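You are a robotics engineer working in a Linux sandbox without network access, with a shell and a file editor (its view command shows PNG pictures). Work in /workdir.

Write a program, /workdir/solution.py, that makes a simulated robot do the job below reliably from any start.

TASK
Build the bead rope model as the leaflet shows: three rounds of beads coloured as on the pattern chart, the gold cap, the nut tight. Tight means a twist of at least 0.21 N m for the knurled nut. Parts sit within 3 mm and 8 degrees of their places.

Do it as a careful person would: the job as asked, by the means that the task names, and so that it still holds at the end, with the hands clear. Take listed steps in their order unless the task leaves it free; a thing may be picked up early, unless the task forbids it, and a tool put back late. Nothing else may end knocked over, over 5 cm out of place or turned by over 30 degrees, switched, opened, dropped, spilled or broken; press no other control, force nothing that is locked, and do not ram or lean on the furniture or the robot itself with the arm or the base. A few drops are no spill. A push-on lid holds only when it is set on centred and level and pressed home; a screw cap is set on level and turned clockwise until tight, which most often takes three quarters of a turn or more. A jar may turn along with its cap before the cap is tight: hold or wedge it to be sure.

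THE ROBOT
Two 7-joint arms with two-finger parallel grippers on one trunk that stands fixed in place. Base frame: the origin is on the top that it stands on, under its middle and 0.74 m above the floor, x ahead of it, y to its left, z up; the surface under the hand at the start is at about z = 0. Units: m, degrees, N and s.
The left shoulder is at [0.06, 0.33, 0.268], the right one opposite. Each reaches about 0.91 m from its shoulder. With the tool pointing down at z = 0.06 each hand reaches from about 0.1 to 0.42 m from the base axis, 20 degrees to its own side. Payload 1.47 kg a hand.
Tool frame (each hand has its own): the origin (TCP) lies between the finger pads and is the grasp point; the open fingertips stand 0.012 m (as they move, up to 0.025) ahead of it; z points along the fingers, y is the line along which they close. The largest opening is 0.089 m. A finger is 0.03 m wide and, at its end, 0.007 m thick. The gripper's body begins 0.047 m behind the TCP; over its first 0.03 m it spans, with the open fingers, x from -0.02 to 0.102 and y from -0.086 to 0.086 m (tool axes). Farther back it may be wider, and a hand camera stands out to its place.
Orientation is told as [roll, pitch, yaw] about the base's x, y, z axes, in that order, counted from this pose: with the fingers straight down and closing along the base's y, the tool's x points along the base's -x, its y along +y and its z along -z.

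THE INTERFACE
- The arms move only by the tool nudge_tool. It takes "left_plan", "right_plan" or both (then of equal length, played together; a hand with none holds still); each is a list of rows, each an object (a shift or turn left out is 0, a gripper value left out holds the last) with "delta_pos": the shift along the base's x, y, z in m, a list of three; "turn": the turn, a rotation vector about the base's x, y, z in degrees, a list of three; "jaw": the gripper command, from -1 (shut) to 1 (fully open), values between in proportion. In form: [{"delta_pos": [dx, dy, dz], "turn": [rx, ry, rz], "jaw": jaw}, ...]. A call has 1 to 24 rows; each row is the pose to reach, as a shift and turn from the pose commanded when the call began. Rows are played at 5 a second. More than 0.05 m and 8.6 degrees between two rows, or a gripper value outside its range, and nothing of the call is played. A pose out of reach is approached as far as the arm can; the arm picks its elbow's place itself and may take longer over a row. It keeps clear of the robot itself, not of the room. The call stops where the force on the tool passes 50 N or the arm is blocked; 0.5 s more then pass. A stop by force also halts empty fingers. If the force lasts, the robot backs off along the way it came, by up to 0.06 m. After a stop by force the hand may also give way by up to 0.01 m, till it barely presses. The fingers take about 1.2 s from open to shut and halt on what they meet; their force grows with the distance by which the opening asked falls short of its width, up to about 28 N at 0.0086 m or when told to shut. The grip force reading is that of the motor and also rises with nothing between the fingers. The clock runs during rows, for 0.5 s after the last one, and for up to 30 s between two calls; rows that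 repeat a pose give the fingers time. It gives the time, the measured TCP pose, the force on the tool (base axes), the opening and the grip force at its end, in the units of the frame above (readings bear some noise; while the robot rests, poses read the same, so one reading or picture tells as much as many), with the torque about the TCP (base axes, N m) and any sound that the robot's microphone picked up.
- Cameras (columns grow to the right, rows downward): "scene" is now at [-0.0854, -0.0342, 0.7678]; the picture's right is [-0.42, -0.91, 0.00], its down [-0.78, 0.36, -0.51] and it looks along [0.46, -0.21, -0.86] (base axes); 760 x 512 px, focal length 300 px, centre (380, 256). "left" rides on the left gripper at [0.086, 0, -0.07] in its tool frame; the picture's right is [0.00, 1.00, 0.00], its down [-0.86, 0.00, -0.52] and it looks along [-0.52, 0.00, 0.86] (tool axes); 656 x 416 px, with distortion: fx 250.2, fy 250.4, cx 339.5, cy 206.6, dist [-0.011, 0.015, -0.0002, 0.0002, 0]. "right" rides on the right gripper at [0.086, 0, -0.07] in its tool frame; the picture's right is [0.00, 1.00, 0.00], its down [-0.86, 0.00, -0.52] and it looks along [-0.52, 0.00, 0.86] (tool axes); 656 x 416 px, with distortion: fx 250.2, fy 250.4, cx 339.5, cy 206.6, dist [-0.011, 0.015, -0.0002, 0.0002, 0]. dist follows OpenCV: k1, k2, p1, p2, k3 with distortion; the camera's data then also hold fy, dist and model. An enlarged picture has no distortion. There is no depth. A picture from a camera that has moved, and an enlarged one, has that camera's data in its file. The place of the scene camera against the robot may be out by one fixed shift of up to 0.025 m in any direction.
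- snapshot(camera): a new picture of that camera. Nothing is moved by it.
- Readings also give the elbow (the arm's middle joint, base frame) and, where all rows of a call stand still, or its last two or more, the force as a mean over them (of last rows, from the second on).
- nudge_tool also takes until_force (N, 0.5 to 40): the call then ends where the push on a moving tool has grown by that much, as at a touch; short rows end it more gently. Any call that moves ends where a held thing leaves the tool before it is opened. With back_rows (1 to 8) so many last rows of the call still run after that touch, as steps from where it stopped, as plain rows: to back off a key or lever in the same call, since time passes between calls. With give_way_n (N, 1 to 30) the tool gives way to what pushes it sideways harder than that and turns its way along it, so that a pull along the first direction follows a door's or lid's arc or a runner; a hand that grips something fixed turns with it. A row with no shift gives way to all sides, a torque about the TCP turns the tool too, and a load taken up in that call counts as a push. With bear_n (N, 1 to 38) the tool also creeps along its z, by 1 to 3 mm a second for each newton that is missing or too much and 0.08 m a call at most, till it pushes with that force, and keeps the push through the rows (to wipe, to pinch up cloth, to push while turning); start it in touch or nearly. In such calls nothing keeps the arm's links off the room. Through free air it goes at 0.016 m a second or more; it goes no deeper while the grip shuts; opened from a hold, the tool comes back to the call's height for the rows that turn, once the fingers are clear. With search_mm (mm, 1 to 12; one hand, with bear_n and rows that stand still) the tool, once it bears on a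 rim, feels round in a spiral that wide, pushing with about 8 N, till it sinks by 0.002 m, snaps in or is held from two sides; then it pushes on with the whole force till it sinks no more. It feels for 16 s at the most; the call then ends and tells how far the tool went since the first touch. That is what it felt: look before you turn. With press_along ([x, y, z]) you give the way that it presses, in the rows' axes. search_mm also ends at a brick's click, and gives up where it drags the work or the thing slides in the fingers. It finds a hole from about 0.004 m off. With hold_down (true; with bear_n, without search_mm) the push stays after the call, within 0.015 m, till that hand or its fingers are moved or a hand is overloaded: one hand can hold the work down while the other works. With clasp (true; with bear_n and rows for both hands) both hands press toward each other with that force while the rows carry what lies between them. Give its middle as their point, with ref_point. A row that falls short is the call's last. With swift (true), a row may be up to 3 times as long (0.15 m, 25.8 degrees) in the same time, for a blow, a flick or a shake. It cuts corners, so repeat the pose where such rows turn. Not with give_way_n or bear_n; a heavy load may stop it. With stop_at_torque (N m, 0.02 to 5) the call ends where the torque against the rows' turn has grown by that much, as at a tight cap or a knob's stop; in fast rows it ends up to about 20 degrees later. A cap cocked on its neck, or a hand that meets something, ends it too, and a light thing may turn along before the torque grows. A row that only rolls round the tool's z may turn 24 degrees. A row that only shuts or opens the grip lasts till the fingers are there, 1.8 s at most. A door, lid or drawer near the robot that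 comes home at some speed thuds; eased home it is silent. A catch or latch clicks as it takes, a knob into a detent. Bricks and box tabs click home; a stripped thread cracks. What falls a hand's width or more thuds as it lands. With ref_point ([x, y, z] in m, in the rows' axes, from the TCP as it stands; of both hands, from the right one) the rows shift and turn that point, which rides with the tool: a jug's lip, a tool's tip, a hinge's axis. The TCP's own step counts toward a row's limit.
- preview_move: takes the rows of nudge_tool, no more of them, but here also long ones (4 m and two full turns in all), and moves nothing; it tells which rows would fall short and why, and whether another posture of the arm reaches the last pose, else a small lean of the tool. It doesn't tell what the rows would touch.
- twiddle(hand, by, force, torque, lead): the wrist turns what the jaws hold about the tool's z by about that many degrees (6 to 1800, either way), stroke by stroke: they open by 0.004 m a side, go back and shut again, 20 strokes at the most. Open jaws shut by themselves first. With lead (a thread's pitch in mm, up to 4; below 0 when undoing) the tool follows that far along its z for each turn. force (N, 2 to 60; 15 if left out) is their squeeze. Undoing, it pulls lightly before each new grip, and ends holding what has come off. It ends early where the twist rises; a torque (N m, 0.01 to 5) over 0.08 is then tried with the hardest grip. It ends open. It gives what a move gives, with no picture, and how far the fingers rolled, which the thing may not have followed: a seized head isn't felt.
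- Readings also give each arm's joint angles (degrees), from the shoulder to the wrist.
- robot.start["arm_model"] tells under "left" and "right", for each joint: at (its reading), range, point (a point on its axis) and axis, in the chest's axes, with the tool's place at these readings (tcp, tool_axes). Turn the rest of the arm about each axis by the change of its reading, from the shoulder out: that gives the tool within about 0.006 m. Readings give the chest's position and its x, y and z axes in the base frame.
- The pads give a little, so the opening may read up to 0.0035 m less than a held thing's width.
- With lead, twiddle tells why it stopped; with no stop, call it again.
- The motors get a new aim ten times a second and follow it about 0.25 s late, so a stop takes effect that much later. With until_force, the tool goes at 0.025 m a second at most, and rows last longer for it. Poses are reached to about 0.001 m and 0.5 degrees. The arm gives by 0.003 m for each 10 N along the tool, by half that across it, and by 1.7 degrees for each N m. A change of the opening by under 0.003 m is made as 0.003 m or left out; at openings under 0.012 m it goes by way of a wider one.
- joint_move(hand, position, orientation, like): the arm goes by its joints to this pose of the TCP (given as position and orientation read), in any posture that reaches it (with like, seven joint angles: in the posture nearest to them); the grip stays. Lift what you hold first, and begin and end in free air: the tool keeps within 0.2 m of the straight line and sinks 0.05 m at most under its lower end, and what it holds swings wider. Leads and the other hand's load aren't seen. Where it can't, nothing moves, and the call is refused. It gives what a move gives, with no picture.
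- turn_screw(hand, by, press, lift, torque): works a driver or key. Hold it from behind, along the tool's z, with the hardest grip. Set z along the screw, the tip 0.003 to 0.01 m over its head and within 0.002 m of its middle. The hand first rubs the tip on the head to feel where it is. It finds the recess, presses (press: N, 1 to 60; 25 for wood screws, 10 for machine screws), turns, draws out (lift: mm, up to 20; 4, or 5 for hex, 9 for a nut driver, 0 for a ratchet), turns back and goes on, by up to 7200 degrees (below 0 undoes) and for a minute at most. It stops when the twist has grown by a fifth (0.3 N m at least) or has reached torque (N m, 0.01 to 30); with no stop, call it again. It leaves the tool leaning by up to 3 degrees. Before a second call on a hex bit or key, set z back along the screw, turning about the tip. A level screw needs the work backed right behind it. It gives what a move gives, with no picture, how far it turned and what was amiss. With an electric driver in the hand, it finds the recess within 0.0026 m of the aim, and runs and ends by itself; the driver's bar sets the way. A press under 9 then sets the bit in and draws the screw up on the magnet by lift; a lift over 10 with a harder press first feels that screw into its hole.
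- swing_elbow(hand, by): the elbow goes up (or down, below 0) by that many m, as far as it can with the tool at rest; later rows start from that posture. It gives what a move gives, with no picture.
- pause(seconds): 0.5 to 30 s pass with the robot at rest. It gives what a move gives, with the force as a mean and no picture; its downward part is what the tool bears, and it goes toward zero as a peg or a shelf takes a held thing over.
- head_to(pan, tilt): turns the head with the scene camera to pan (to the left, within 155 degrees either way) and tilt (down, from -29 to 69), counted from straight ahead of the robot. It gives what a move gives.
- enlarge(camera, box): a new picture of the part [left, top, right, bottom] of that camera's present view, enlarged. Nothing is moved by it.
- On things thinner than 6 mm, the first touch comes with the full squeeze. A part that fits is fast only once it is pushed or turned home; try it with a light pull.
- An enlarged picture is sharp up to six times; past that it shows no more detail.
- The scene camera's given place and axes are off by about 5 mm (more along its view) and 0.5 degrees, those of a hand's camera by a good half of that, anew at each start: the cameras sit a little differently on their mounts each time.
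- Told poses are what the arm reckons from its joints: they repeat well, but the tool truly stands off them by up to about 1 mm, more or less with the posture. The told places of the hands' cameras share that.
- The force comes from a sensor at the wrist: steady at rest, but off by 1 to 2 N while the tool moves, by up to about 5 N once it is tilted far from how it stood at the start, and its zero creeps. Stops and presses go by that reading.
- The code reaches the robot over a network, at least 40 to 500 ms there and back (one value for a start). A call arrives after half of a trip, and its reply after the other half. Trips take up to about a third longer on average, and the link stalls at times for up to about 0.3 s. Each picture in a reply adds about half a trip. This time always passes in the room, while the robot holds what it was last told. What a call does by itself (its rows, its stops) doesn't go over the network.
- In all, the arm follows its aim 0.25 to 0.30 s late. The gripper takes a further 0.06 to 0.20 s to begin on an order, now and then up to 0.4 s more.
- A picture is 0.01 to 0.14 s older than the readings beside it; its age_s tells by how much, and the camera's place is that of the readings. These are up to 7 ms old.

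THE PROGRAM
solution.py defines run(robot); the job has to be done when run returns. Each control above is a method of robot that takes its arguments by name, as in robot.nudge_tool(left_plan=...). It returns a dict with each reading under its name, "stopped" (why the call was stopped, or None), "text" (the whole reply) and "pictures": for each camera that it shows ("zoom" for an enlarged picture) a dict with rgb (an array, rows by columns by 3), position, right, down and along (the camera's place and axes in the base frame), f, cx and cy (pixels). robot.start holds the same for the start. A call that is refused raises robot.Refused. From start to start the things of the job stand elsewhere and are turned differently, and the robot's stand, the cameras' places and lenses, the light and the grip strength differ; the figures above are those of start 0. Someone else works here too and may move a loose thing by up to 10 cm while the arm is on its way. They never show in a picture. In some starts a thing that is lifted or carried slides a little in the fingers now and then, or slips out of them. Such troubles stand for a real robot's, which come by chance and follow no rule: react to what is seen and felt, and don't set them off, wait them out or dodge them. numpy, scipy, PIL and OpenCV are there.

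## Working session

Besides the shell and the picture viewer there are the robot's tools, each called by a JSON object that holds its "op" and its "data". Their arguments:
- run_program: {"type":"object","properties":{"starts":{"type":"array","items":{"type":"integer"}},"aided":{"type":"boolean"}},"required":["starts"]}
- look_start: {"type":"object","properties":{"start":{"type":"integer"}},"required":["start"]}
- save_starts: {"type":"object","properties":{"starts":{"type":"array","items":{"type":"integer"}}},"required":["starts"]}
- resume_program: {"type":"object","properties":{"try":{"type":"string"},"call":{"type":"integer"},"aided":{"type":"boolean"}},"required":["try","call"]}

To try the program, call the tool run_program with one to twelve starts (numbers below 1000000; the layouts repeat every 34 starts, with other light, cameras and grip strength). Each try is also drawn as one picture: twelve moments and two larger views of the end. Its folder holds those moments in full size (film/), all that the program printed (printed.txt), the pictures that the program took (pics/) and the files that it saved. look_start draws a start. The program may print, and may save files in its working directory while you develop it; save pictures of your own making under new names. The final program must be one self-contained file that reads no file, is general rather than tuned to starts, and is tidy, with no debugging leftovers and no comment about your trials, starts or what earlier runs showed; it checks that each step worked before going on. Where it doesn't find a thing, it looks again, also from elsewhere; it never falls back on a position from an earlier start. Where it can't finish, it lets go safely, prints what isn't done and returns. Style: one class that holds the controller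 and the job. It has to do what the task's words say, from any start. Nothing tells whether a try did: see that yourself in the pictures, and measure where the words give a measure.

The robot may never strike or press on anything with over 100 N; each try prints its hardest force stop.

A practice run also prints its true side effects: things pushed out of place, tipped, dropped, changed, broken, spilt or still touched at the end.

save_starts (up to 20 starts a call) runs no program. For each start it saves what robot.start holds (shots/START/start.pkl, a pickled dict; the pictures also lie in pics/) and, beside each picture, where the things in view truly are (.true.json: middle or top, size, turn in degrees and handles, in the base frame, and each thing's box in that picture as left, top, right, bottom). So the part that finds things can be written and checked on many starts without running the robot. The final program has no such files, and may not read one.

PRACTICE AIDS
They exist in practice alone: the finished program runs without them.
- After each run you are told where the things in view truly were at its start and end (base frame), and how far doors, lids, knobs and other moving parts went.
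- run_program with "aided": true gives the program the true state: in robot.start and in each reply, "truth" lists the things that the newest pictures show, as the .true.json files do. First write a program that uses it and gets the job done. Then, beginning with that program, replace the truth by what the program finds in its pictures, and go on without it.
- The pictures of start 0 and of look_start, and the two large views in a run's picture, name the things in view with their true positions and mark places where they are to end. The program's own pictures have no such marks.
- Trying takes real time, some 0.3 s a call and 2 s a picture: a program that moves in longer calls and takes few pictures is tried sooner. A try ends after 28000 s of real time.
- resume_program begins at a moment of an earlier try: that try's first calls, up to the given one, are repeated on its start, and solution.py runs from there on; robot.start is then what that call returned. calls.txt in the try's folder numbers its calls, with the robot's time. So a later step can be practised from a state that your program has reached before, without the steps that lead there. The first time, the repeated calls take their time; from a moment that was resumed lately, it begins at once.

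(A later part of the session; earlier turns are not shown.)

```bash
cd /workdir; ls; cat mk.sh; wc -l parts/*; cat parts/00_head.py parts/10_motion.py
```

```text
ba.pkl
ba.py
ba2.py
e5.npy
ld.py
lib.py
m1.py
m2.py
m3.py
m4.py
m5.py
m6.py
m7.py
mk.sh
mkres.py
mont.py
nl.py
nl2.py
off.py
parts
parts_019
parts_021
pics
runs
sh.py
shots
slips.py
solution.py
start0
survey.pkl
t1.py
t10.py
t11.py
t12.py
t13.pkl
t13.py
t14.py
t15.py
t16.py
t17.py
t18.py
t19.py
t1b.py
t2.py
t20.py
t21.py
t22.py
t23.py
t24.pkl
t24.py
t25.py
t26.py
t27.py
t28.py
t29.py
t3.py
t30.py
t31.py
t4.py
t5.py
t6.py
t7.py
t8.py
t9.py
tr.py
v
#!/bin/bash
cd /workdir
if [ "$1" = final ]; then cat parts/[0-8]*.py > solution.py; else cat parts/[0-8]*.py parts/90_dev.py parts/${1:-91_run.py} > solution.py; fi
python3 -m pyflakes solution.py 2>/dev/null; python3 -c "import ast;ast.parse(open('solution.py').read())"; wc -l solution.py
   86 parts/00_head.py
  266 parts/10_motion.py
  297 parts/20_vision.py
  226 parts/25_fit.py
  198 parts/30_map.py
  457 parts/40_job.py
   53 parts/90_dev.py
   37 parts/91_run.py
   27 parts/92_ba.py
   60 parts/93_drop.py
   19 parts/94_exp.py
 1726 total
"""Builds the bead rope model: three rounds of beads as on the chart, the gold cap and the nut.

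The right hand does the work and is guided by its own camera. A pose is [x, y, z, yaw, pitch] of
the TCP (m, degrees); a positive pitch raises the hand's camera side.
"""
from functools import partial
from itertools import product
from types import SimpleNamespace

import cv2
import numpy as np
from scipy.optimize import least_squares, minimize
from scipy.spatial import ConvexHull
from scipy.spatial.transform import Rotation

UP = np.array([0.0, 0.0, 1.0])
FINGERS_DOWN = np.diag([-1.0, 1.0, -1.0])

# The arms. A twist is the hand's yaw counted from its bearing as seen from the shoulder.
TWISTS = np.arange(20.0, 331.0, 10.0)
SHOULDER_HEIGHT, WRIST_BACK, WRIST_RANGE = 0.268, 0.247, (0.215, 0.70)
HOME, HOME_ANGLES = (0.52, -0.33, 0.36), [0, -3, 0, 99, 0, 85]
LEFT_PARKED = np.array([0.27, 0.17, 0.55, 20.0, 0.0])
LOOKOUTS = [(0.42, -0.27, 0.36), (0.28, -0.12, 0.36), (0.45, -0.48, 0.36)]
TRAVEL_HEIGHTS = (0.19, 0.24, 0.30, 0.36)
HOVER = np.array([0, 0, 0.06, 0, 0])
GRIP_OPENING, SPARE_OPENING = 0.01, 0.015

# The stand: a wooden disc with six pins round a rod. Shapes are solids of revolution, as (radius, height) pairs.
STAND_SHAPE = [(0.0677, 0.012), (0.0677, 0.02), (0.057, 0.028)]
STAND_RADIUS, STAND_FLOOR = 0.068, 0.026
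PIN_RING, PIN_RADIUS, PIN_TOP = 0.033, 0.0025, 0.102
ROD_RADIUS, ROD_TOP = 0.003, 0.135
CAP_SEAT, NUT_SEAT, VIEW_HEIGHT = 0.092, 0.127, 0.2

# The nut: the hand's height and twist on it, the push (N) that keeps the stand from turning along, and torques (N m)
# that exceed the 0.21 asked for by the sensor's noise and by a good margin.
NUT_GRIP, NUT_TWIST, NUT_PRESS = 0.149, 310, 8
TIGHT_TORQUE, AMPLE_TORQUE = 0.225, 0.26

# The parts. A part's middle lies on its axis, at the height `middle` over its foot; it is gripped there, where it is
# `width` wide, with the fingertips `depth` lower. Its rings are the circles that show as edges on its top.
BEAD = SimpleNamespace(radius=0.0144, height=0.022, middle=0.011, width=0.0288, depth=0.0065,
                       shape=[(0.0144 - 0.0042 * abs(t) ** 2.7, 0.011 * (t + 1)) for t in np.linspace(-1, 1, 11)],
                       rings=[(0.0102, 0.0222), (0.0049, 0.0222)])
CAP = SimpleNamespace(radius=0.0405, height=0.035, middle=0.029, width=0.022, depth=0.006,
                      shape=[(0.0403, 0.001), (0.0405, 0.007), (0.038, 0.0158)],
                      rings=[(0.0379, 0.0158), (0.01, 0.0351), (0.0038, 0.0351)])
NUT = SimpleNamespace(radius=0.0153, height=0.026, middle=0.011, width=0.0306, depth=0.007,
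                      shape=[(0.01, 0), (0.01465, 0.005), (0.015, 0.0161), (0.012, 0.0236), (0.006, 0.0258)], rings=[])
COLOURS = ("pink", "yellow", "teal")
PARTS = dict(dict.fromkeys(COLOURS, BEAD), cap=CAP, nut=NUT)
HUES = {"pink": (-45, 0), "yellow": (31, 68), "teal": (160, 205), "wood": (8, 30)}
BLOB_HEIGHT = 0.012

# The two leaning boards. Marks are (across, up, half width, half height, brightness) of their drawings.
BOARD_LEAN, BOARD_HEIGHT, BOARD_DEPTH = np.radians(60), 0.30, 0.2
CHART_DOTS = np.array([[(0.0275 + 0.0303 * np.cos(k * np.pi / 3), 0.0536 + 0.0923 * row + 0.0303 * np.sin(k * np.pi / 3))
                        for k in range(6)] for row in range(3)])
BOARDS = {
    "chart": (0.17, [(u, v, 0.014, 0.014, 0.25) for u, v in CHART_DOTS.reshape(-1, 2)]
              + [(-0.055, v, 0.008, 0.015, 0.4) for v in CHART_DOTS[:, 0, 1] + 0.012]),
    "leaflet": (0.42, [(-0.153, 0.183, 0.043, 0.031, 0.15), (-0.051, 0.19, 0.043, 0.037, 0.4),
                       (0.052, 0.195, 0.04, 0.042, 0.4), (0.153, 0.197, 0.038, 0.044, 0.4),
                       (-0.152, 0.062, 0.036, 0.045, 0.4), (-0.051, 0.074, 0.018, 0.018, 0.15),
                       (-0.051, 0.015, 0.045, 0.03, 0.5), (0.052, 0.066, 0.044, 0.046, 0.15),
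                       (0.154, 0.071, 0.046, 0.046, 0.15)]),
}


class BeadRope:
    """The controller and the job."""

    def __init__(self, robot):
        self.robot, self.state = robot, dict(robot.start)
        self.arm = robot.start["arm_model"]["right"]
        self.shoulders = {hand: np.array(robot.start["arm_model"][hand]["point"][0][:2]) for hand in ("left", "right")}
        self.lenses = {hand: self.lens_of(robot.start["pictures"][hand], hand) for hand in ("left", "right")}
        self.mount = {hand: np.zeros(6) for hand in ("left", "right")}
        self.white, self.calibrated, self.stand_sure = {}, False, False
        self.boards, self.stand, self.things, self.visited = {}, None, [], []
        self.lookouts, self.not_found = list(LOOKOUTS), 0
        self.plan, self.filled = None, [0] * 6
        self.capped, self.nut_on, self.snug, self.torques = False, False, False, []
        self.held, self.failed_grips = None, []

    # ------------------------------------------------------------------ moving

    def order(self, control, **arguments):
        reply = getattr(self.robot, control)(**arguments)
        self.state.update(reply)
        return reply

    def tool(self, hand="right"):
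        """The measured place and axes of a hand's TCP."""
        turn = Rotation.from_euler("xyz", self.state[hand + "_orientation"], degrees=True)
        return np.array(self.state[hand + "_position"], float), turn.as_matrix() @ FINGERS_DOWN

    def pose(self, hand="right"):
        _, pitch, yaw = self.state[hand + "_orientation"]
        return np.array([*self.state[hand + "_position"], yaw, pitch])

    def width(self, hand="right"):
        return self.state[hand + "_gripper_width"]

    @staticmethod
    def unit(degrees):
        angle = np.radians(degrees)
        return np.stack([np.cos(angle), np.sin(angle), np.zeros_like(angle)], -1)

    @staticmethod
    def axes_of(poses):
        return Rotation.from_euler("yz", np.asarray(poses)[..., [4, 3]], degrees=True).as_matrix() @ FINGERS_DOWN

    @staticmethod
    def raised(pose, height):
        return np.array([pose[0], pose[1], height, pose[3], pose[4]])

    @staticmethod
    def fingertip(width):
        """How far the fingertips stand ahead of the TCP at this opening."""
        return np.sqrt(0.055 ** 2 - (width / 2 - 0.009) ** 2) - 0.0299

    def bearing(self, place, hand="right"):
        dx, dy = np.moveaxis(np.asarray(place)[..., :2] - self.shoulders[hand], -1, 0)
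        return np.degrees(np.arctan2(dy, dx))

    def polar_radius(self, place, hand="right"):
        return np.linalg.norm(place[..., :2] - self.shoulders[hand], axis=-1)

    def polar(self, pose, hand="right"):
        """A pose as bearing, radius, height, twist and pitch about the shoulder.

        A twist near the wrist's stop is counted on the side on which the wrist now is.
        """
        bearing = self.bearing(pose, hand)
        least = 15 if self.state[hand + "_joint angles"][6] * (1 if hand == "right" else -1) < 0 else -25
        twist = (pose[3] - bearing - least) % 360 + least
        return np.array([bearing, self.polar_radius(pose, hand), pose[2], twist, pose[4]])

    def from_polar(self, polar, hand="right"):
        bearing, radius, height, twist, pitch = polar
        return np.array([*(self.shoulders[hand] + radius * self.unit(bearing)[:2]), height, bearing + twist, pitch])

    def workable(self, poses):
        """Those of the poses that have the wrist within its range, and don't point so far outward that it flips."""
        fingers = self.axes_of(poses)[:, :, 2]
        wrists, outward = poses[:, :3] - WRIST_BACK * fingers, (fingers * self.unit(self.bearing(poses))).sum(1)
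        radius, twist = self.polar_radius(wrists), (poses[:, 3] - self.bearing(poses)) % 360
        return poses[(radius > WRIST_RANGE[0]) & (np.hypot(radius, wrists[:, 2] - SHOULDER_HEIGHT) < WRIST_RANGE[1])
                     & (twist > TWISTS[0] - 5) & (twist < TWISTS[-1] + 5) & (outward < np.clip(radius, 0.35, 0.6))]

    def drawn_in(self, pose):
        """The pose, moved along its bearing and tilted back to where the hand can swing and turn freely."""
        polar = self.polar(pose)
        polar[4] = np.clip(polar[4], -20, 20)
        polar[1] = np.clip(polar[1], 0.27, np.sqrt(WRIST_RANGE[1] ** 2 - (pose[2] + WRIST_BACK - SHOULDER_HEIGHT) ** 2) - 0.02)
        return self.from_polar(polar)

    def path(self, ways, hand="right", step=0.04, turn=8.0):
        """Poses from the present one through the given ones, on arcs about the shoulder and within the wrist's range."""
        poses, start = [], self.polar(self.pose(hand), hand)
        for way in ways:
            end = self.polar(way, hand)
            bearing, radius, height, twist, pitch = end - start
            length = np.linalg.norm([np.radians(bearing) * max(start[1], end[1]), radius, height])
            count = int(np.ceil(max(length / step, np.hypot(bearing + twist, pitch) / turn, 1)))
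            poses += [self.from_polar(polar, hand) for polar in np.linspace(start, end, count + 1)[1:]]
            start = end
        return np.array(poses)

    def rows(self, poses, hand="right", opening=None):
        place, axes = self.tool(hand)
        turns = Rotation.from_matrix(self.axes_of(poses) @ axes.T).as_rotvec(degrees=True)
        jaw = {} if opening is None else {"jaw": self.jaw(opening)}
        return [{"delta_pos": (pose[:3] - place).tolist(), "turn": turn.tolist(), **jaw} for pose, turn in zip(poses, turns)]

    @staticmethod
    def jaw(opening):
        return float(np.clip(opening / 0.0445 - 1, -1, 1))

    def go(self, *ways, hand="right", opening=None, step=0.04, **options):
        """Moves through the poses; gives the reason why it was stopped, or None."""
        poses = self.path(ways, hand, step)
        for part in np.array_split(poses, int(np.ceil(len(poses) / 22))):
            stopped = self.order("nudge_tool", **{hand + "_plan": self.rows(part, hand, opening)}, **options)["stopped"]
            if stopped:
                return stopped
        return None

    def arm_points(self, angles):
        """The TCP and a point on each of the tool's axes, at these joint angles of the right arm."""
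        points = self.arm["tcp"] + 0.2 * np.vstack([np.zeros(3), self.arm["tool_axes"]])
        for point, axis, change in list(zip(self.arm["point"], self.arm["axis"], angles - np.array(self.arm["at"])))[::-1]:
            points = point + Rotation.from_rotvec(np.multiply(axis, change), degrees=True).apply(points - point)
        return points

    def right_posture(self):
        """With the tool at rest, turns the upper arm back till the elbow is over the line from shoulder to hand."""
        angles = np.array(self.state["right_joint angles"], float)
        place, orientation, wanted = self.state["right_position"], self.state["right_orientation"], self.arm_points(angles)
        if abs(angles[2]) < 18:
            return
        for third in np.linspace(angles[2], 0, int(abs(angles[2]) / 22) + 2)[1:]:
            others = least_squares(lambda rest: (self.arm_points(np.insert(rest, 2, third)) - wanted).ravel(), np.delete(angles, 2))
            angles = np.insert(others.x, 2, third)
            low, high = np.transpose(self.arm["range"])
            if others.cost > 1e-6 or (angles < low).any() or (angles > high).any():
                return
            try:
                self.order("joint_move", hand="right", position=place, orientation=orientation, like=angles.tolist())
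            except self.robot.Refused:
                return

    def is_wound_up(self):
        """Tells whether the right arm's wrist has flipped over or its upper arm has turned far aside."""
        angles = self.state["right_joint angles"]
        return angles[5] < 0 or abs(angles[2]) > 60

    def unwind(self):
        """Brings the right arm back to its plain posture, high over the desk."""
        twist = np.clip(self.polar(self.pose())[3], TWISTS[0], TWISTS[-1])
        self.go(self.drawn_in(self.pose()), self.drawn_in(self.raised(self.pose(), HOME[2])), np.array([*HOME, twist, 0]))
        self.order("joint_move", hand="right", position=list(HOME), orientation=[0, 0, (twist + 180) % 360 - 180],
                   like=[*HOME_ANGLES, 180 - twist])

    def settle(self, pose):
        """Goes to a pose close by, exactly."""
        for _ in range(4):
            stopped = self.go(pose, pose, step=0.01)
            if stopped or np.linalg.norm(self.pose()[:2] - pose[:2]) < 0.00035:
                return stopped
        return None

    def set_opening(self, opening, hand="right"):
        self.order("nudge_tool", **{hand + "_plan": [{"jaw": self.jaw(opening)}] * 2})

    def in_reach(self, ways, hand="right"):
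        poses = self.path(ways, hand, step=0.15, turn=35)
        return "every row is in reach" in self.robot.preview_move(**{hand + "_plan": self.rows(poses, hand)})["text"]

    # ------------------------------------------------------------------ keeping clear

    @classmethod
    def solid(cls, shape, count=60):
        """Points on the circles of a solid of revolution."""
        circle = cls.unit(np.arange(count) * 360 / count)
        return np.concatenate([radius * circle + height * UP for radius, height in shape])

    @staticmethod
    def balls(points, radius):
        points = np.reshape(points, (-1, 3))
        return np.column_stack([points, np.full(len(points), radius)])

    def pin_foot(self, pin):
        """Where a pin stands on the desk's plane; no pin means the centre rod."""
        middle = self.stand * [1, 1, 0]
        return middle if pin is None else middle + PIN_RING * self.unit(self.stand[2] + 60.0 * pin)

    def bead_seat(self, pin, level):
        return self.pin_foot(pin) + UP * (STAND_FLOOR + (level + 0.5) * BEAD.height)

    def stand_balls(self):
        """Balls (x, y, z, radius) that cover the stand and what is on it."""
        middle = self.pin_foot(None)
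        balls = [self.balls(middle + self.solid([(0.056, 0.016)], 24), 0.014)]
        for pin, top, radius in [(pin, PIN_TOP, PIN_RADIUS) for pin in range(6)] + [(None, ROD_TOP, ROD_RADIUS)]:
            balls.append(self.balls(self.pin_foot(pin) + np.arange(top - radius, STAND_FLOOR, -0.004)[:, None] * UP, radius))
        balls.append(self.balls([self.bead_seat(pin, level) for pin in range(6) for level in range(self.filled[pin])],
                                BEAD.radius))
        if self.capped:
            balls.append(self.balls(middle + self.solid([(CAP.radius - 0.008, 0.102)], 18), 0.009))
        if self.nut_on:
            balls.append(self.balls(middle + (NUT_SEAT + NUT.radius) * UP, NUT.radius))
        return np.vstack(balls)

    def robot_balls(self):
        """Balls that cover the right arm's column and the mast: its round foot, the plate over that and its pole."""
        heights = np.arange(0, 0.3, 0.02)[:, None] * UP
        foot = self.solid([(0.047, z) for z in (0.003, 0.018, 0.033)] + [(0.037, z) for z in (0.048, 0.063)], 36)
        plate = list(product(np.linspace(-0.085, 0.065, 16), (-0.018, 0.018), (0.085, 0.097)))
        return np.vstack([self.balls(np.append(self.shoulders["right"], 0) + heights, 0.062),
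                          self.balls(foot, 0.003), self.balls(plate, 0.01), self.balls(heights + 0.1 * UP, 0.022)])

    def room_balls(self):
        """Balls that cover the robot, the boards and a fence round the part of the desk known to be free."""
        balls = [self.robot_balls()]
        known = [self.shoulders["right"], np.zeros(2)] + [thing.place[:2] for thing in self.things] + self.visited
        if self.stand is not None:
            known += list(self.stand_points()[:, :2])
        for name, pose in self.boards.items():
            half = BOARDS[name][0] / 2
            spots = np.stack(np.meshgrid(np.linspace(-half, half, int(half / 0.01)), np.linspace(0, BOARD_HEIGHT, 16)), -1)
            face = self.board_points(pose, spots.reshape(-1, 2)).reshape(16, -1, 3)
            behind = face[::2, [0, -1], None] + np.linspace(0, 1, 8)[:, None] * self.unit(pose[2] + 90) * (
                BOARD_DEPTH * (1 - np.linspace(0, 0.75, 8)))[:, None, None, None]
            balls += [self.balls(face, 0.008), self.balls(behind, 0.008)]
            known += list(self.board_corners(name)[:, :2])
        corners = (np.array(known)[:, None] + 0.125 * self.unit(np.arange(0, 360, 15.0))[:, :2]).reshape(-1, 2)
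        corners = corners[ConvexHull(corners).vertices]
        fence = np.concatenate([np.linspace(a, b, int(np.linalg.norm(b - a) / 0.03) + 1, endpoint=False)
                                for a, b in zip(corners, np.roll(corners, -1, 0))])
        balls += [self.balls(np.column_stack([fence, np.full(len(fence), z)]), 0.04) for z in np.arange(0.02, 0.45, 0.06)]
        return np.vstack(balls)

    def obstacles(self, but=None):
        balls = [self.room_balls()] + ([] if self.stand is None else [self.stand_balls()])
        for thing in self.things:
            foot = thing.place * [1, 1, 0]
            if thing.kind == "cap":
                balls.append(self.balls(foot + self.solid([(CAP.radius - 0.007, 0.007)], 18), 0.008))
            if thing is not but:
                balls.append(self.balls(foot + UP * PARTS[thing.kind].middle, PARTS[thing.kind].width / 2 + 0.001))
        return np.vstack(balls)

    def clearance(self, poses, opening, balls, load=False):
        """For each pose, the least distance between the hand and the balls."""
        face, tip = opening / 2, self.fingertip(opening)
        boxes = [(-0.016, 0.016, face, face + 0.008 + 0.41 * back, tip - back - 0.005, tip - back)
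                 for back in np.arange(0, 0.04, 0.005)]
        boxes += [(-0.019, 0.019, 0.01, face + 0.022, tip - 0.05, tip - 0.04), (-0.02, 0.02, 0.01, face + 0.042, -0.09, tip - 0.05),
                  (-0.02, 0.02, -0.05, 0.05, -0.077, -0.047), (-0.04, 0.04, -0.055, 0.055, -0.17, -0.077),
                  (-0.046, 0.046, -0.046, 0.046, -0.3, -0.17), (0.0, 0.11, -0.02, 0.02, -0.13, -0.055)]
        if load:
            radius = PARTS[self.held.kind].radius
            x, _, z = self.held.middle
            boxes.append((x - radius, x + radius, -radius, radius, z, z + PARTS[self.held.kind].middle))
        low, high = np.array(boxes)[:, ::2], np.array(boxes)[:, 1::2]
        gaps = []
        for pose in poses:
            axes = self.axes_of(pose)
            local = (balls[:, :3] - pose[:3]) @ axes
            near = (np.hypot(local[:, 0], local[:, 1]) < 0.14 + balls[:, 3]) & (local[:, 2] < 0.08 + balls[:, 3])
            local = local[near, None]
            local[..., 1] = np.abs(local[..., 1])
            outside = np.linalg.norm(np.maximum(np.maximum(low - local, local - high), 0), axis=2)
            gaps.append((outside - balls[near, 3:]).min(initial=0.025))
        return np.array(gaps)

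    def route(self, goal, opening):
        """Two raised poses that lead to the goal over everything on the desk, as low as is safe; None if there are none."""
        def gates(pose, height):
            polar = self.polar(self.drawn_in(self.raised(pose, max(height, pose[2]))))
            return [self.from_polar(polar - [aside, 0, 0, 0, 0]) for aside in ((0, 15, 30) if polar[0] > 55 else (0, 5))]

        start, balls, load = self.pose(), self.obstacles(), self.held is not None
        needed = min(0.012, self.clearance(np.array([start, goal]), opening, balls, load).min() - 0.003)
        for height in TRAVEL_HEIGHTS:
            for ways in product(gates(start, height), gates(goal, height)):
                if self.clearance(self.path([*ways, goal], step=0.02), opening, balls, load).min() > needed:
                    return ways
        return None
```

```bash
cd /workdir; cat parts/20_vision.py
```

```text
    # ------------------------------------------------------------------ pictures

    def lens_of(self, picture, hand):
        """A hand camera's place and axes in the tool frame, with its focal length, centre and size."""
        place, axes = self.tool(hand)
        facing = Rotation.from_matrix(np.array([picture[name] for name in ("right", "down", "along")]).T).as_matrix()
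        return SimpleNamespace(place=(picture["position"] - place) @ axes, axes=axes.T @ facing, f=picture["f"],
                               centre=np.array([picture["cx"], picture["cy"]]), size=np.array(picture["rgb"].shape[1::-1]))

    def view_from(self, tool, opening, hand="right", lens=None):
        """The geometry of a picture taken at this place and axes of the TCP, with a mask of the hand's own fingers."""
        lens = lens or self.lenses[hand]
        place, axes = tool
        view = SimpleNamespace(f=lens.f, centre=lens.centre, size=lens.size, hand=hand, tool=tool,
                               told=(place + axes @ self.lenses[hand].place, axes @ self.lenses[hand].axes),
                               fingers=np.zeros(lens.size[::-1], np.uint8))
        face, tip = opening / 2, self.fingertip(opening)
        pad = [(x, face + thick, tip - back) for x in (-0.015, 0.015) for thick, back in ((0, 0), (0.007, 0), (0, 0.04), (0.014, 0.04))]
        links = [(x, y, z) for x in (-0.018, 0.018) for y, z in (
            (face + 0.002, tip - 0.04), (face + 0.018, tip - 0.038), (face + 0.037, tip - 0.06), (0.05, -0.09), (0.012, -0.08))]
        margin = 0.0005 if self.calibrated and hand == "right" else 0.005
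        for part in (pad, links):
            for side in (-1, 1):
                self.paint(view, view.fingers, place + np.multiply(part, [1, side, 1]) @ axes.T, margin)
        return view

    def make_view(self, picture, hand="right"):
        """A picture just taken, undistorted and white-balanced, with its geometry."""
        lens = self.lens_of(picture, hand)
        view = self.view_from(self.tool(hand), self.width(hand), hand, lens)
        rgb = np.asarray(picture["rgb"], np.float32) / 255
        if picture.get("dist") is not None:
            matrix = np.array([[lens.f, 0, lens.centre[0]], [0, lens.f, lens.centre[1]], [0, 0, 1]])
            told = matrix + np.diag([0, picture.get("fy", lens.f) - lens.f, 0])
            maps = cv2.initUndistortRectifyMap(told, np.asarray(picture["dist"], float), None, matrix,
                                               tuple(map(int, lens.size)), cv2.CV_32FC1)
            rgb = cv2.remap(rgb, *maps, cv2.INTER_LINEAR, borderMode=cv2.BORDER_REPLICATE)
            view.fingers[(np.minimum(*maps) < 0) | (maps[0] > lens.size[0] - 1) | (maps[1] > lens.size[1] - 1)] = 1
        if hand not in self.white:
            _, saturation, value = cv2.split(cv2.cvtColor(rgb, cv2.COLOR_RGB2HSV))
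            grey = rgb[(saturation < 0.3) & (value > 0.2) & (value < 0.9)]
            self.white[hand] = np.median(grey / grey.mean(1, keepdims=True), 0) if len(grey) else np.ones(3, np.float32)
        view.rgb = rgb / self.white[hand]
        view.hsv = cv2.cvtColor(cv2.GaussianBlur(view.rgb, (0, 0), 0.6), cv2.COLOR_RGB2HSV)
        view.hsv[..., 0] = (view.hsv[..., 0] + 90) % 360 - 90
        return view

    def look(self, hand="right"):
        return self.make_view(self.robot.snapshot(camera=hand)["pictures"][hand], hand)

    def look_closely(self, points):
        """An enlarged picture of these points, taken at rest."""
        self.order("pause", seconds=0.5)
        whole = self.view_from(self.tool(), self.width())
        pixels = self.project(whole, points).clip(0, whole.size)
        share = np.clip((np.ptp(pixels, axis=0) / whole.size).max(), 0.17, 1)
        corner = np.clip((pixels.min(0) + pixels.max(0) - share * whole.size) / 2, 0, (1 - share) * whole.size)
        box = [int(value) for value in (*corner, *(corner + share * whole.size))]
        return self.make_view(self.robot.enlarge(camera="right", box=box)["pictures"]["zoom"])

    def camera(self, view, mount=None):
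        """Place and axes of a view's camera, corrected by how it sits on its mount."""
        mount = self.mount[view.hand] if mount is None else mount
        place, axes = view.told
        return place + axes @ mount[:3], axes @ Rotation.from_rotvec(mount[3:]).as_matrix()

    def project(self, view, points, mount=None):
        place, axes = self.camera(view, mount)
        local = (points - place) @ axes
        return view.centre + view.f * local[..., :2] / np.maximum(local[..., 2:], 1e-3)

    def on_level(self, view, pixel, height):
        """Where a pixel's ray meets a level plane, or None."""
        place, axes = self.camera(view)
        ray = axes @ np.append((pixel - view.centre) / view.f, 1)
        return place + ray * (height - place[2]) / ray[2] if ray[2] < -0.2 * np.linalg.norm(ray) else None

    def scale(self, view, points):
        """Pixels to a metre at these points."""
        place, axes = self.camera(view)
        return view.f / np.maximum((points - place) @ axes[:, 2], 1e-3)

    def paint(self, view, mask, points, margin=0.0):
        """Marks the picture of the points' convex hull, grown by the margin, in a mask."""
        place, axes = self.camera(view)
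        points = (points[:, None] + margin * np.vstack([axes.T[:2], -axes.T[:2]])).reshape(-1, 3)
        depth = (points - place) @ axes[:, 2]
        ahead, behind = points[depth >= 0.01], points[depth < 0.01]
        if not len(ahead):
            return
        if len(behind):
            share = (depth[depth >= 0.01, None] - 0.01) / (depth[depth >= 0.01, None] - depth[depth < 0.01])
            ahead = np.vstack([ahead, (ahead[:, None] + share[..., None] * (behind - ahead[:, None])).reshape(-1, 3)])
        hull = cv2.convexHull(np.round(self.project(view, ahead)).clip(-30000, 30000).astype(np.int32))
        cv2.fillConvexPoly(mask, hull, 1)
        cv2.polylines(mask, [hull], True, 1, 2)

    @staticmethod
    def unmasked(view, pixels, mask, border=2):
        inside = ((pixels >= border) & (pixels < view.size - 1 - border)).all(-1)
        column, row = np.moveaxis(np.clip(pixels + 0.5, 0, view.size - 1).astype(int), -1, 0)
        return inside & (mask[row, column] == 0)

    @staticmethod
    def sample(image, pixels):
        flat = np.float32(pixels).reshape(len(pixels), -1, 2)
        values = cv2.remap(image, flat[..., 0], flat[..., 1], cv2.INTER_LINEAR, borderMode=cv2.BORDER_REPLICATE)
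        return values.reshape(pixels.shape[:-1] + image.shape[2:])

    @staticmethod
    def tinted(hsv, name):
        low, high = HUES[name]
        least = {"wood": 0.2, "yellow": 0.4}.get(name, 0.3)
        return (hsv[..., 0] > low) & (hsv[..., 0] < high) & (hsv[..., 1] > least) & (hsv[..., 2] > 0.07)

    # ------------------------------------------------------------------ the boards

    @classmethod
    def board_points(cls, pose, spots):
        """Points (across, up) of a board that stands at pose = [x, y, heading of its lower edge]."""
        pose = np.asarray(pose)[..., None, :]
        slope = cls.unit(pose[..., 2] + 90) * np.cos(BOARD_LEAN) + UP * np.sin(BOARD_LEAN)
        return pose * [1, 1, 0] + spots[:, :1] * cls.unit(pose[..., 2]) + spots[:, 1:] * slope

    def board_corners(self, name):
        """The corners of a board, from a bead's height up, and the points on the desk under its upper ones."""
        half = BOARDS[name][0] / 2
        front = self.board_points(self.boards[name], np.array(list(product((-half, half), (BEAD.height, BOARD_HEIGHT)))))
        return np.vstack([front, front[1::2] * [1, 1, 0]])

    def find_board(self, name, views):
        """The pose at which the board's drawings match the views best, or None."""
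        width, marks = BOARDS[name]

        def pattern(pitch):
            across, up = np.arange(pitch / 2, width, pitch) - width / 2, np.arange(pitch / 2, 0.27, pitch)
            spots = np.stack(np.meshgrid(across, up), -1).reshape(-1, 2)
            shade = np.ones(len(spots))
            for u, v, a, b, level in marks:
                depth = (1 - np.linalg.norm((spots - (u, v)) / (a, b), axis=1)) * min(a, b)
                shade = np.minimum(shade, 1 - (1 - level) * np.clip(0.5 + depth / 0.008, 0, 1))
            return spots, shade

        def score(poses, spots, shade):
            points, total = self.board_points(poses, spots), 0
            for view, image in zip(views, images):
                pixels = self.project(view, points)
                seen = self.unmasked(view, pixels, view.fingers)
                count = seen.sum(-1, keepdims=True) + 1e-6
                values = self.sample(image, pixels.clip(-9, 9999))
                a, b = ((x - (x * seen).sum(-1, keepdims=True) / count) * seen for x in (values, shade))
                match = (a * b).sum(-1) / np.sqrt(((a * a).sum(-1) + 0.02 * count[:, 0]) * ((b * b).sum(-1) + 0.01))
                total = total + np.maximum(match, 0) ** 3 * count[:, 0] / len(shade)
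            return total

        images = [np.log(cv2.GaussianBlur(view.rgb.min(2), (0, 0), 1.5) + 0.03) for view in views]
        step = width / 12
        grid = np.stack(np.meshgrid(np.arange(0.2, 1.0, step), np.arange(-0.7, 0.4, step), np.arange(-60, 61, 10)), -1)
        grid = grid.reshape(-1, 3)
        grid[:, 2] += np.degrees(np.arctan2(grid[:, 1], grid[:, 0])) - 60
        spots, shade = pattern(width / 20)
        coarse = np.concatenate([np.flatnonzero(part)[::max(part.sum() // 25, 1)] for part in (shade < 0.5, shade > 0.95)])
        scores = np.concatenate([score(part, spots[coarse], shade[coarse])
                                 for part in np.array_split(grid, len(grid) // 2000 + 1)])
        near = grid[np.argsort(-scores)[:300]]
        near = near[np.argsort(-score(near, spots, shade))[:4]]
        best = min((minimize(lambda pose: -score(pose[None], spots, shade)[0], start, method="Nelder-Mead",
                             options={"initial_simplex": start + np.vstack([np.zeros(3), np.diag([0.01, 0.01, 5])]),
                                      "xatol": 0.05, "fatol": 0.002}) for start in near), key=lambda result: result.fun)
        return best.x if -best.fun > 0.5 else None

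    def read_chart(self, views):
        """The colours of the three rounds, anticlockwise from the chart's right; None if a dot is unclear."""
        around = np.array([(0, 0), (1, 0), (-1, 0), (0, 1), (0, -1)]) * 0.004
        points = self.board_points(self.boards["chart"], (CHART_DOTS[:, :, None] + around).reshape(-1, 2))
        votes = np.zeros((len(COLOURS), len(points)))
        for view in views:
            pixels = self.project(view, points)
            hsv = self.sample(view.hsv, pixels.clip(-9, 9999))
            votes += [self.tinted(hsv, colour) & self.unmasked(view, pixels, view.fingers) for colour in COLOURS]
        votes = votes.reshape(len(COLOURS), 3, 6, -1).sum(-1)
        if (votes.max(0) < np.maximum(4, 0.75 * votes.sum(0))).any():
            return None
        return [[COLOURS[k] for k in row] for row in votes.argmax(0)]

    # ------------------------------------------------------------------ things on the desk

    def blind_mask(self, view):
        """Pixels in which the desk isn't seen: the fingers, the boards and the stand."""
        mask = view.fingers.copy()
        for name in self.boards:
            self.paint(view, mask, self.board_corners(name), 0.003)
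        if self.held is not None:
            self.paint(view, mask, self.held_points(view.tool, 0.003))
        if self.stand is not None:
            shape = [(PIN_RING + BEAD.radius, z) for z in (STAND_FLOOR, STAND_FLOOR + BEAD.height * max(self.filled))]
            self.paint(view, mask, self.pin_foot(None) + self.solid(shape, 24), 0.002)
            if self.capped:
                self.paint(view, mask, self.pin_foot(None) + self.solid([(CAP.radius, 0.09), (CAP.radius, 0.13)], 24), 0.002)
        return mask

    def blobs(self, view, kind, mask, near_blind, split=True):
        """The round patches of a mask that are as large as a part of this kind would be there."""
        found = []
        for contour in cv2.findContours(np.uint8(mask), cv2.RETR_EXTERNAL, cv2.CHAIN_APPROX_NONE)[0]:
            hull = cv2.convexHull(contour)
            moments = cv2.moments(hull)
            if moments["m00"] < 20:
                continue
            pixel = np.array([moments["m10"], moments["m01"]]) / moments["m00"]
            place = self.on_level(view, pixel, BLOB_HEIGHT)
            if place is None or not (-0.2 < place[0] < 1.0 and -0.85 < place[1] < 0.4):
                continue
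            slant = np.hypot(1, np.linalg.norm(pixel - view.centre) / view.f)
            radius = PARTS[kind].radius * self.scale(view, place)
            size = (moments["m00"] + cv2.arcLength(hull, True) / 2) / (np.pi * radius ** 2 * slant)
            spread = np.linalg.eigvalsh([[moments["mu20"], moments["mu11"]], [moments["mu11"], moments["mu02"]]])
            cut = 1 - self.unmasked(view, contour[:, 0].astype(float), near_blind, 1).mean()
            if 0.55 < size < 1.55 and spread[1] < (1.5 * slant) ** 2 * spread[0] and cut < 0.15:
                if self.stands_out(view, kind, contour[:, 0] - pixel, pixel):
                    found.append(SimpleNamespace(kind=kind, place=place, range=np.linalg.norm(place - self.camera(view)[0])))
            elif split and 1 < size < 6 and radius > 6:
                for piece in self.pieces(view, contour, 0.65 * radius):
                    found += self.blobs(view, kind, piece, near_blind, split=False)
        return found

    def stands_out(self, view, kind, spokes, pixel):
        """Tells a part from a shadow or a stain: it has a sharp outline, and the nut is dark and grey all over."""
        outward = spokes / (np.linalg.norm(spokes, axis=1, keepdims=True) + 1e-9)
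        inner, outer = (np.log(self.sample(view.rgb, pixel + spokes + step * outward) + 0.03) for step in (-2.5, 3))
        sharpness = np.median(np.linalg.norm(outer - inner, axis=1))
        if kind != "nut":
            return sharpness > 0.3
        return sharpness > 0.5 and np.median(self.sample(view.hsv, pixel + 0.6 * spokes)[:, 1]) < 0.25

    @staticmethod
    def pieces(view, contour, neck):
        """Masks of the parts of a patch that hang together by narrow necks."""
        patch = cv2.drawContours(np.zeros_like(view.fingers), [contour], 0, 1, -1)
        count, cores = cv2.connectedComponents(np.uint8(cv2.distanceTransform(patch, cv2.DIST_L2, 5) > neck))
        return [cv2.distanceTransform(np.uint8(cores != core), cv2.DIST_L2, 5) < neck for core in range(1, count)]

    def masks(self, view):
        """For each kind of part, masks of the pixels that have its colour, the widest last."""
        masks = {colour: [self.tinted(view.hsv, colour)] for colour in COLOURS}
        value = view.hsv[..., 2]
        span = int(6 * NUT.radius * view.f / self.camera(view)[0][2]) | 1
        desk = cv2.morphologyEx(value, cv2.MORPH_CLOSE, np.ones((span, span), np.uint8))
        plain = (view.hsv[..., 1] < 0.4) & ~np.any([mask[0] for mask in masks.values()], 0) | (value < 0.07)
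        return dict(masks, cap=masks["yellow"], nut=[(value < share * desk) & plain for share in (0.35, 0.45, 0.55)])

    def detect(self, view):
        """The loose beads, the cap and the nut that a view shows."""
        blind = self.blind_mask(view)
        near_blind = cv2.dilate(blind, np.ones((3, 3), np.uint8))
        found = self.agreed([blob for kind, masks in self.masks(view).items() for mask in masks
                             for blob in self.blobs(view, kind, mask & (blind == 0), near_blind)], 0.015)
        taken = [(self.shoulders["right"], 0.08), (np.zeros(2), 0.06)] + [(s.place[:2], 0.024) for s in found if s.kind != "nut"]
        if self.stand is not None:
            taken.append((self.stand[:2], STAND_RADIUS))
        return [seen for seen in found
                if seen.kind != "nut" or all(np.linalg.norm(seen.place[:2] - place) > gap for place, gap in taken)]

    @staticmethod
    def agreed(sightings, spread):
        """Groups sightings of the same kind and place; gives each group's mean, the best seen first."""
        groups = []
        for seen in sorted(sightings, key=lambda s: s.range):
            group = next((g for g in groups if g[0].kind == seen.kind and np.linalg.norm(g[0].place - seen.place) < spread), None)
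            groups.append([seen]) if group is None else group.append(seen)
        things = [SimpleNamespace(kind=g[0].kind, axis=UP, votes=len(g), range=g[0].range,
                                  place=np.average([s.place for s in g], 0, [s.range ** -4 for s in g])) for g in groups]
        return sorted(things, key=lambda thing: (-thing.votes, thing.range))

    def spot_stand(self, views):
        """The middle of the wooden disc on the grey desk, roughly, or None. Once known, it is sought near its last place."""
        step = 0.004
        grid = np.stack(np.meshgrid(np.arange(0.05, 0.9, step), np.arange(-0.75, 0.3, step), [0.02], indexing="ij"), -1)[:, :, 0]
        offsets = np.arange(-23, 24) * step
        radius = np.hypot(*np.meshgrid(offsets, offsets))
        rim, beside = np.float32((radius > 0.046) & (radius < 0.066)), np.float32((radius > 0.072) & (radius < 0.09))
        wood, seen = np.zeros(grid.shape[:2], np.float32), np.zeros(grid.shape[:2], np.float32)
        for view in views:
            blind = view.fingers.copy()
            for name in self.boards:
                self.paint(view, blind, self.board_corners(name), 0.003)
            pixels = self.project(view, grid).clip(-9, 9999)
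            clear = self.unmasked(view, pixels, blind)
            seen += clear
            wood += clear * self.sample(np.float32(self.tinted(view.hsv, "wood")), pixels)
        shares = [cv2.filter2D(wood / np.maximum(seen, 1), -1, kernel / kernel.sum()) for kernel in (rim, beside)]
        match = shares[0] - shares[1]
        if self.stand is not None:
            match[np.linalg.norm(grid[..., :2] - self.stand[:2], axis=2) > 0.15] = 0
        best = np.unravel_index(match.argmax(), match.shape)
        return grid[best][:2] if match[best] > 0.3 else None
```

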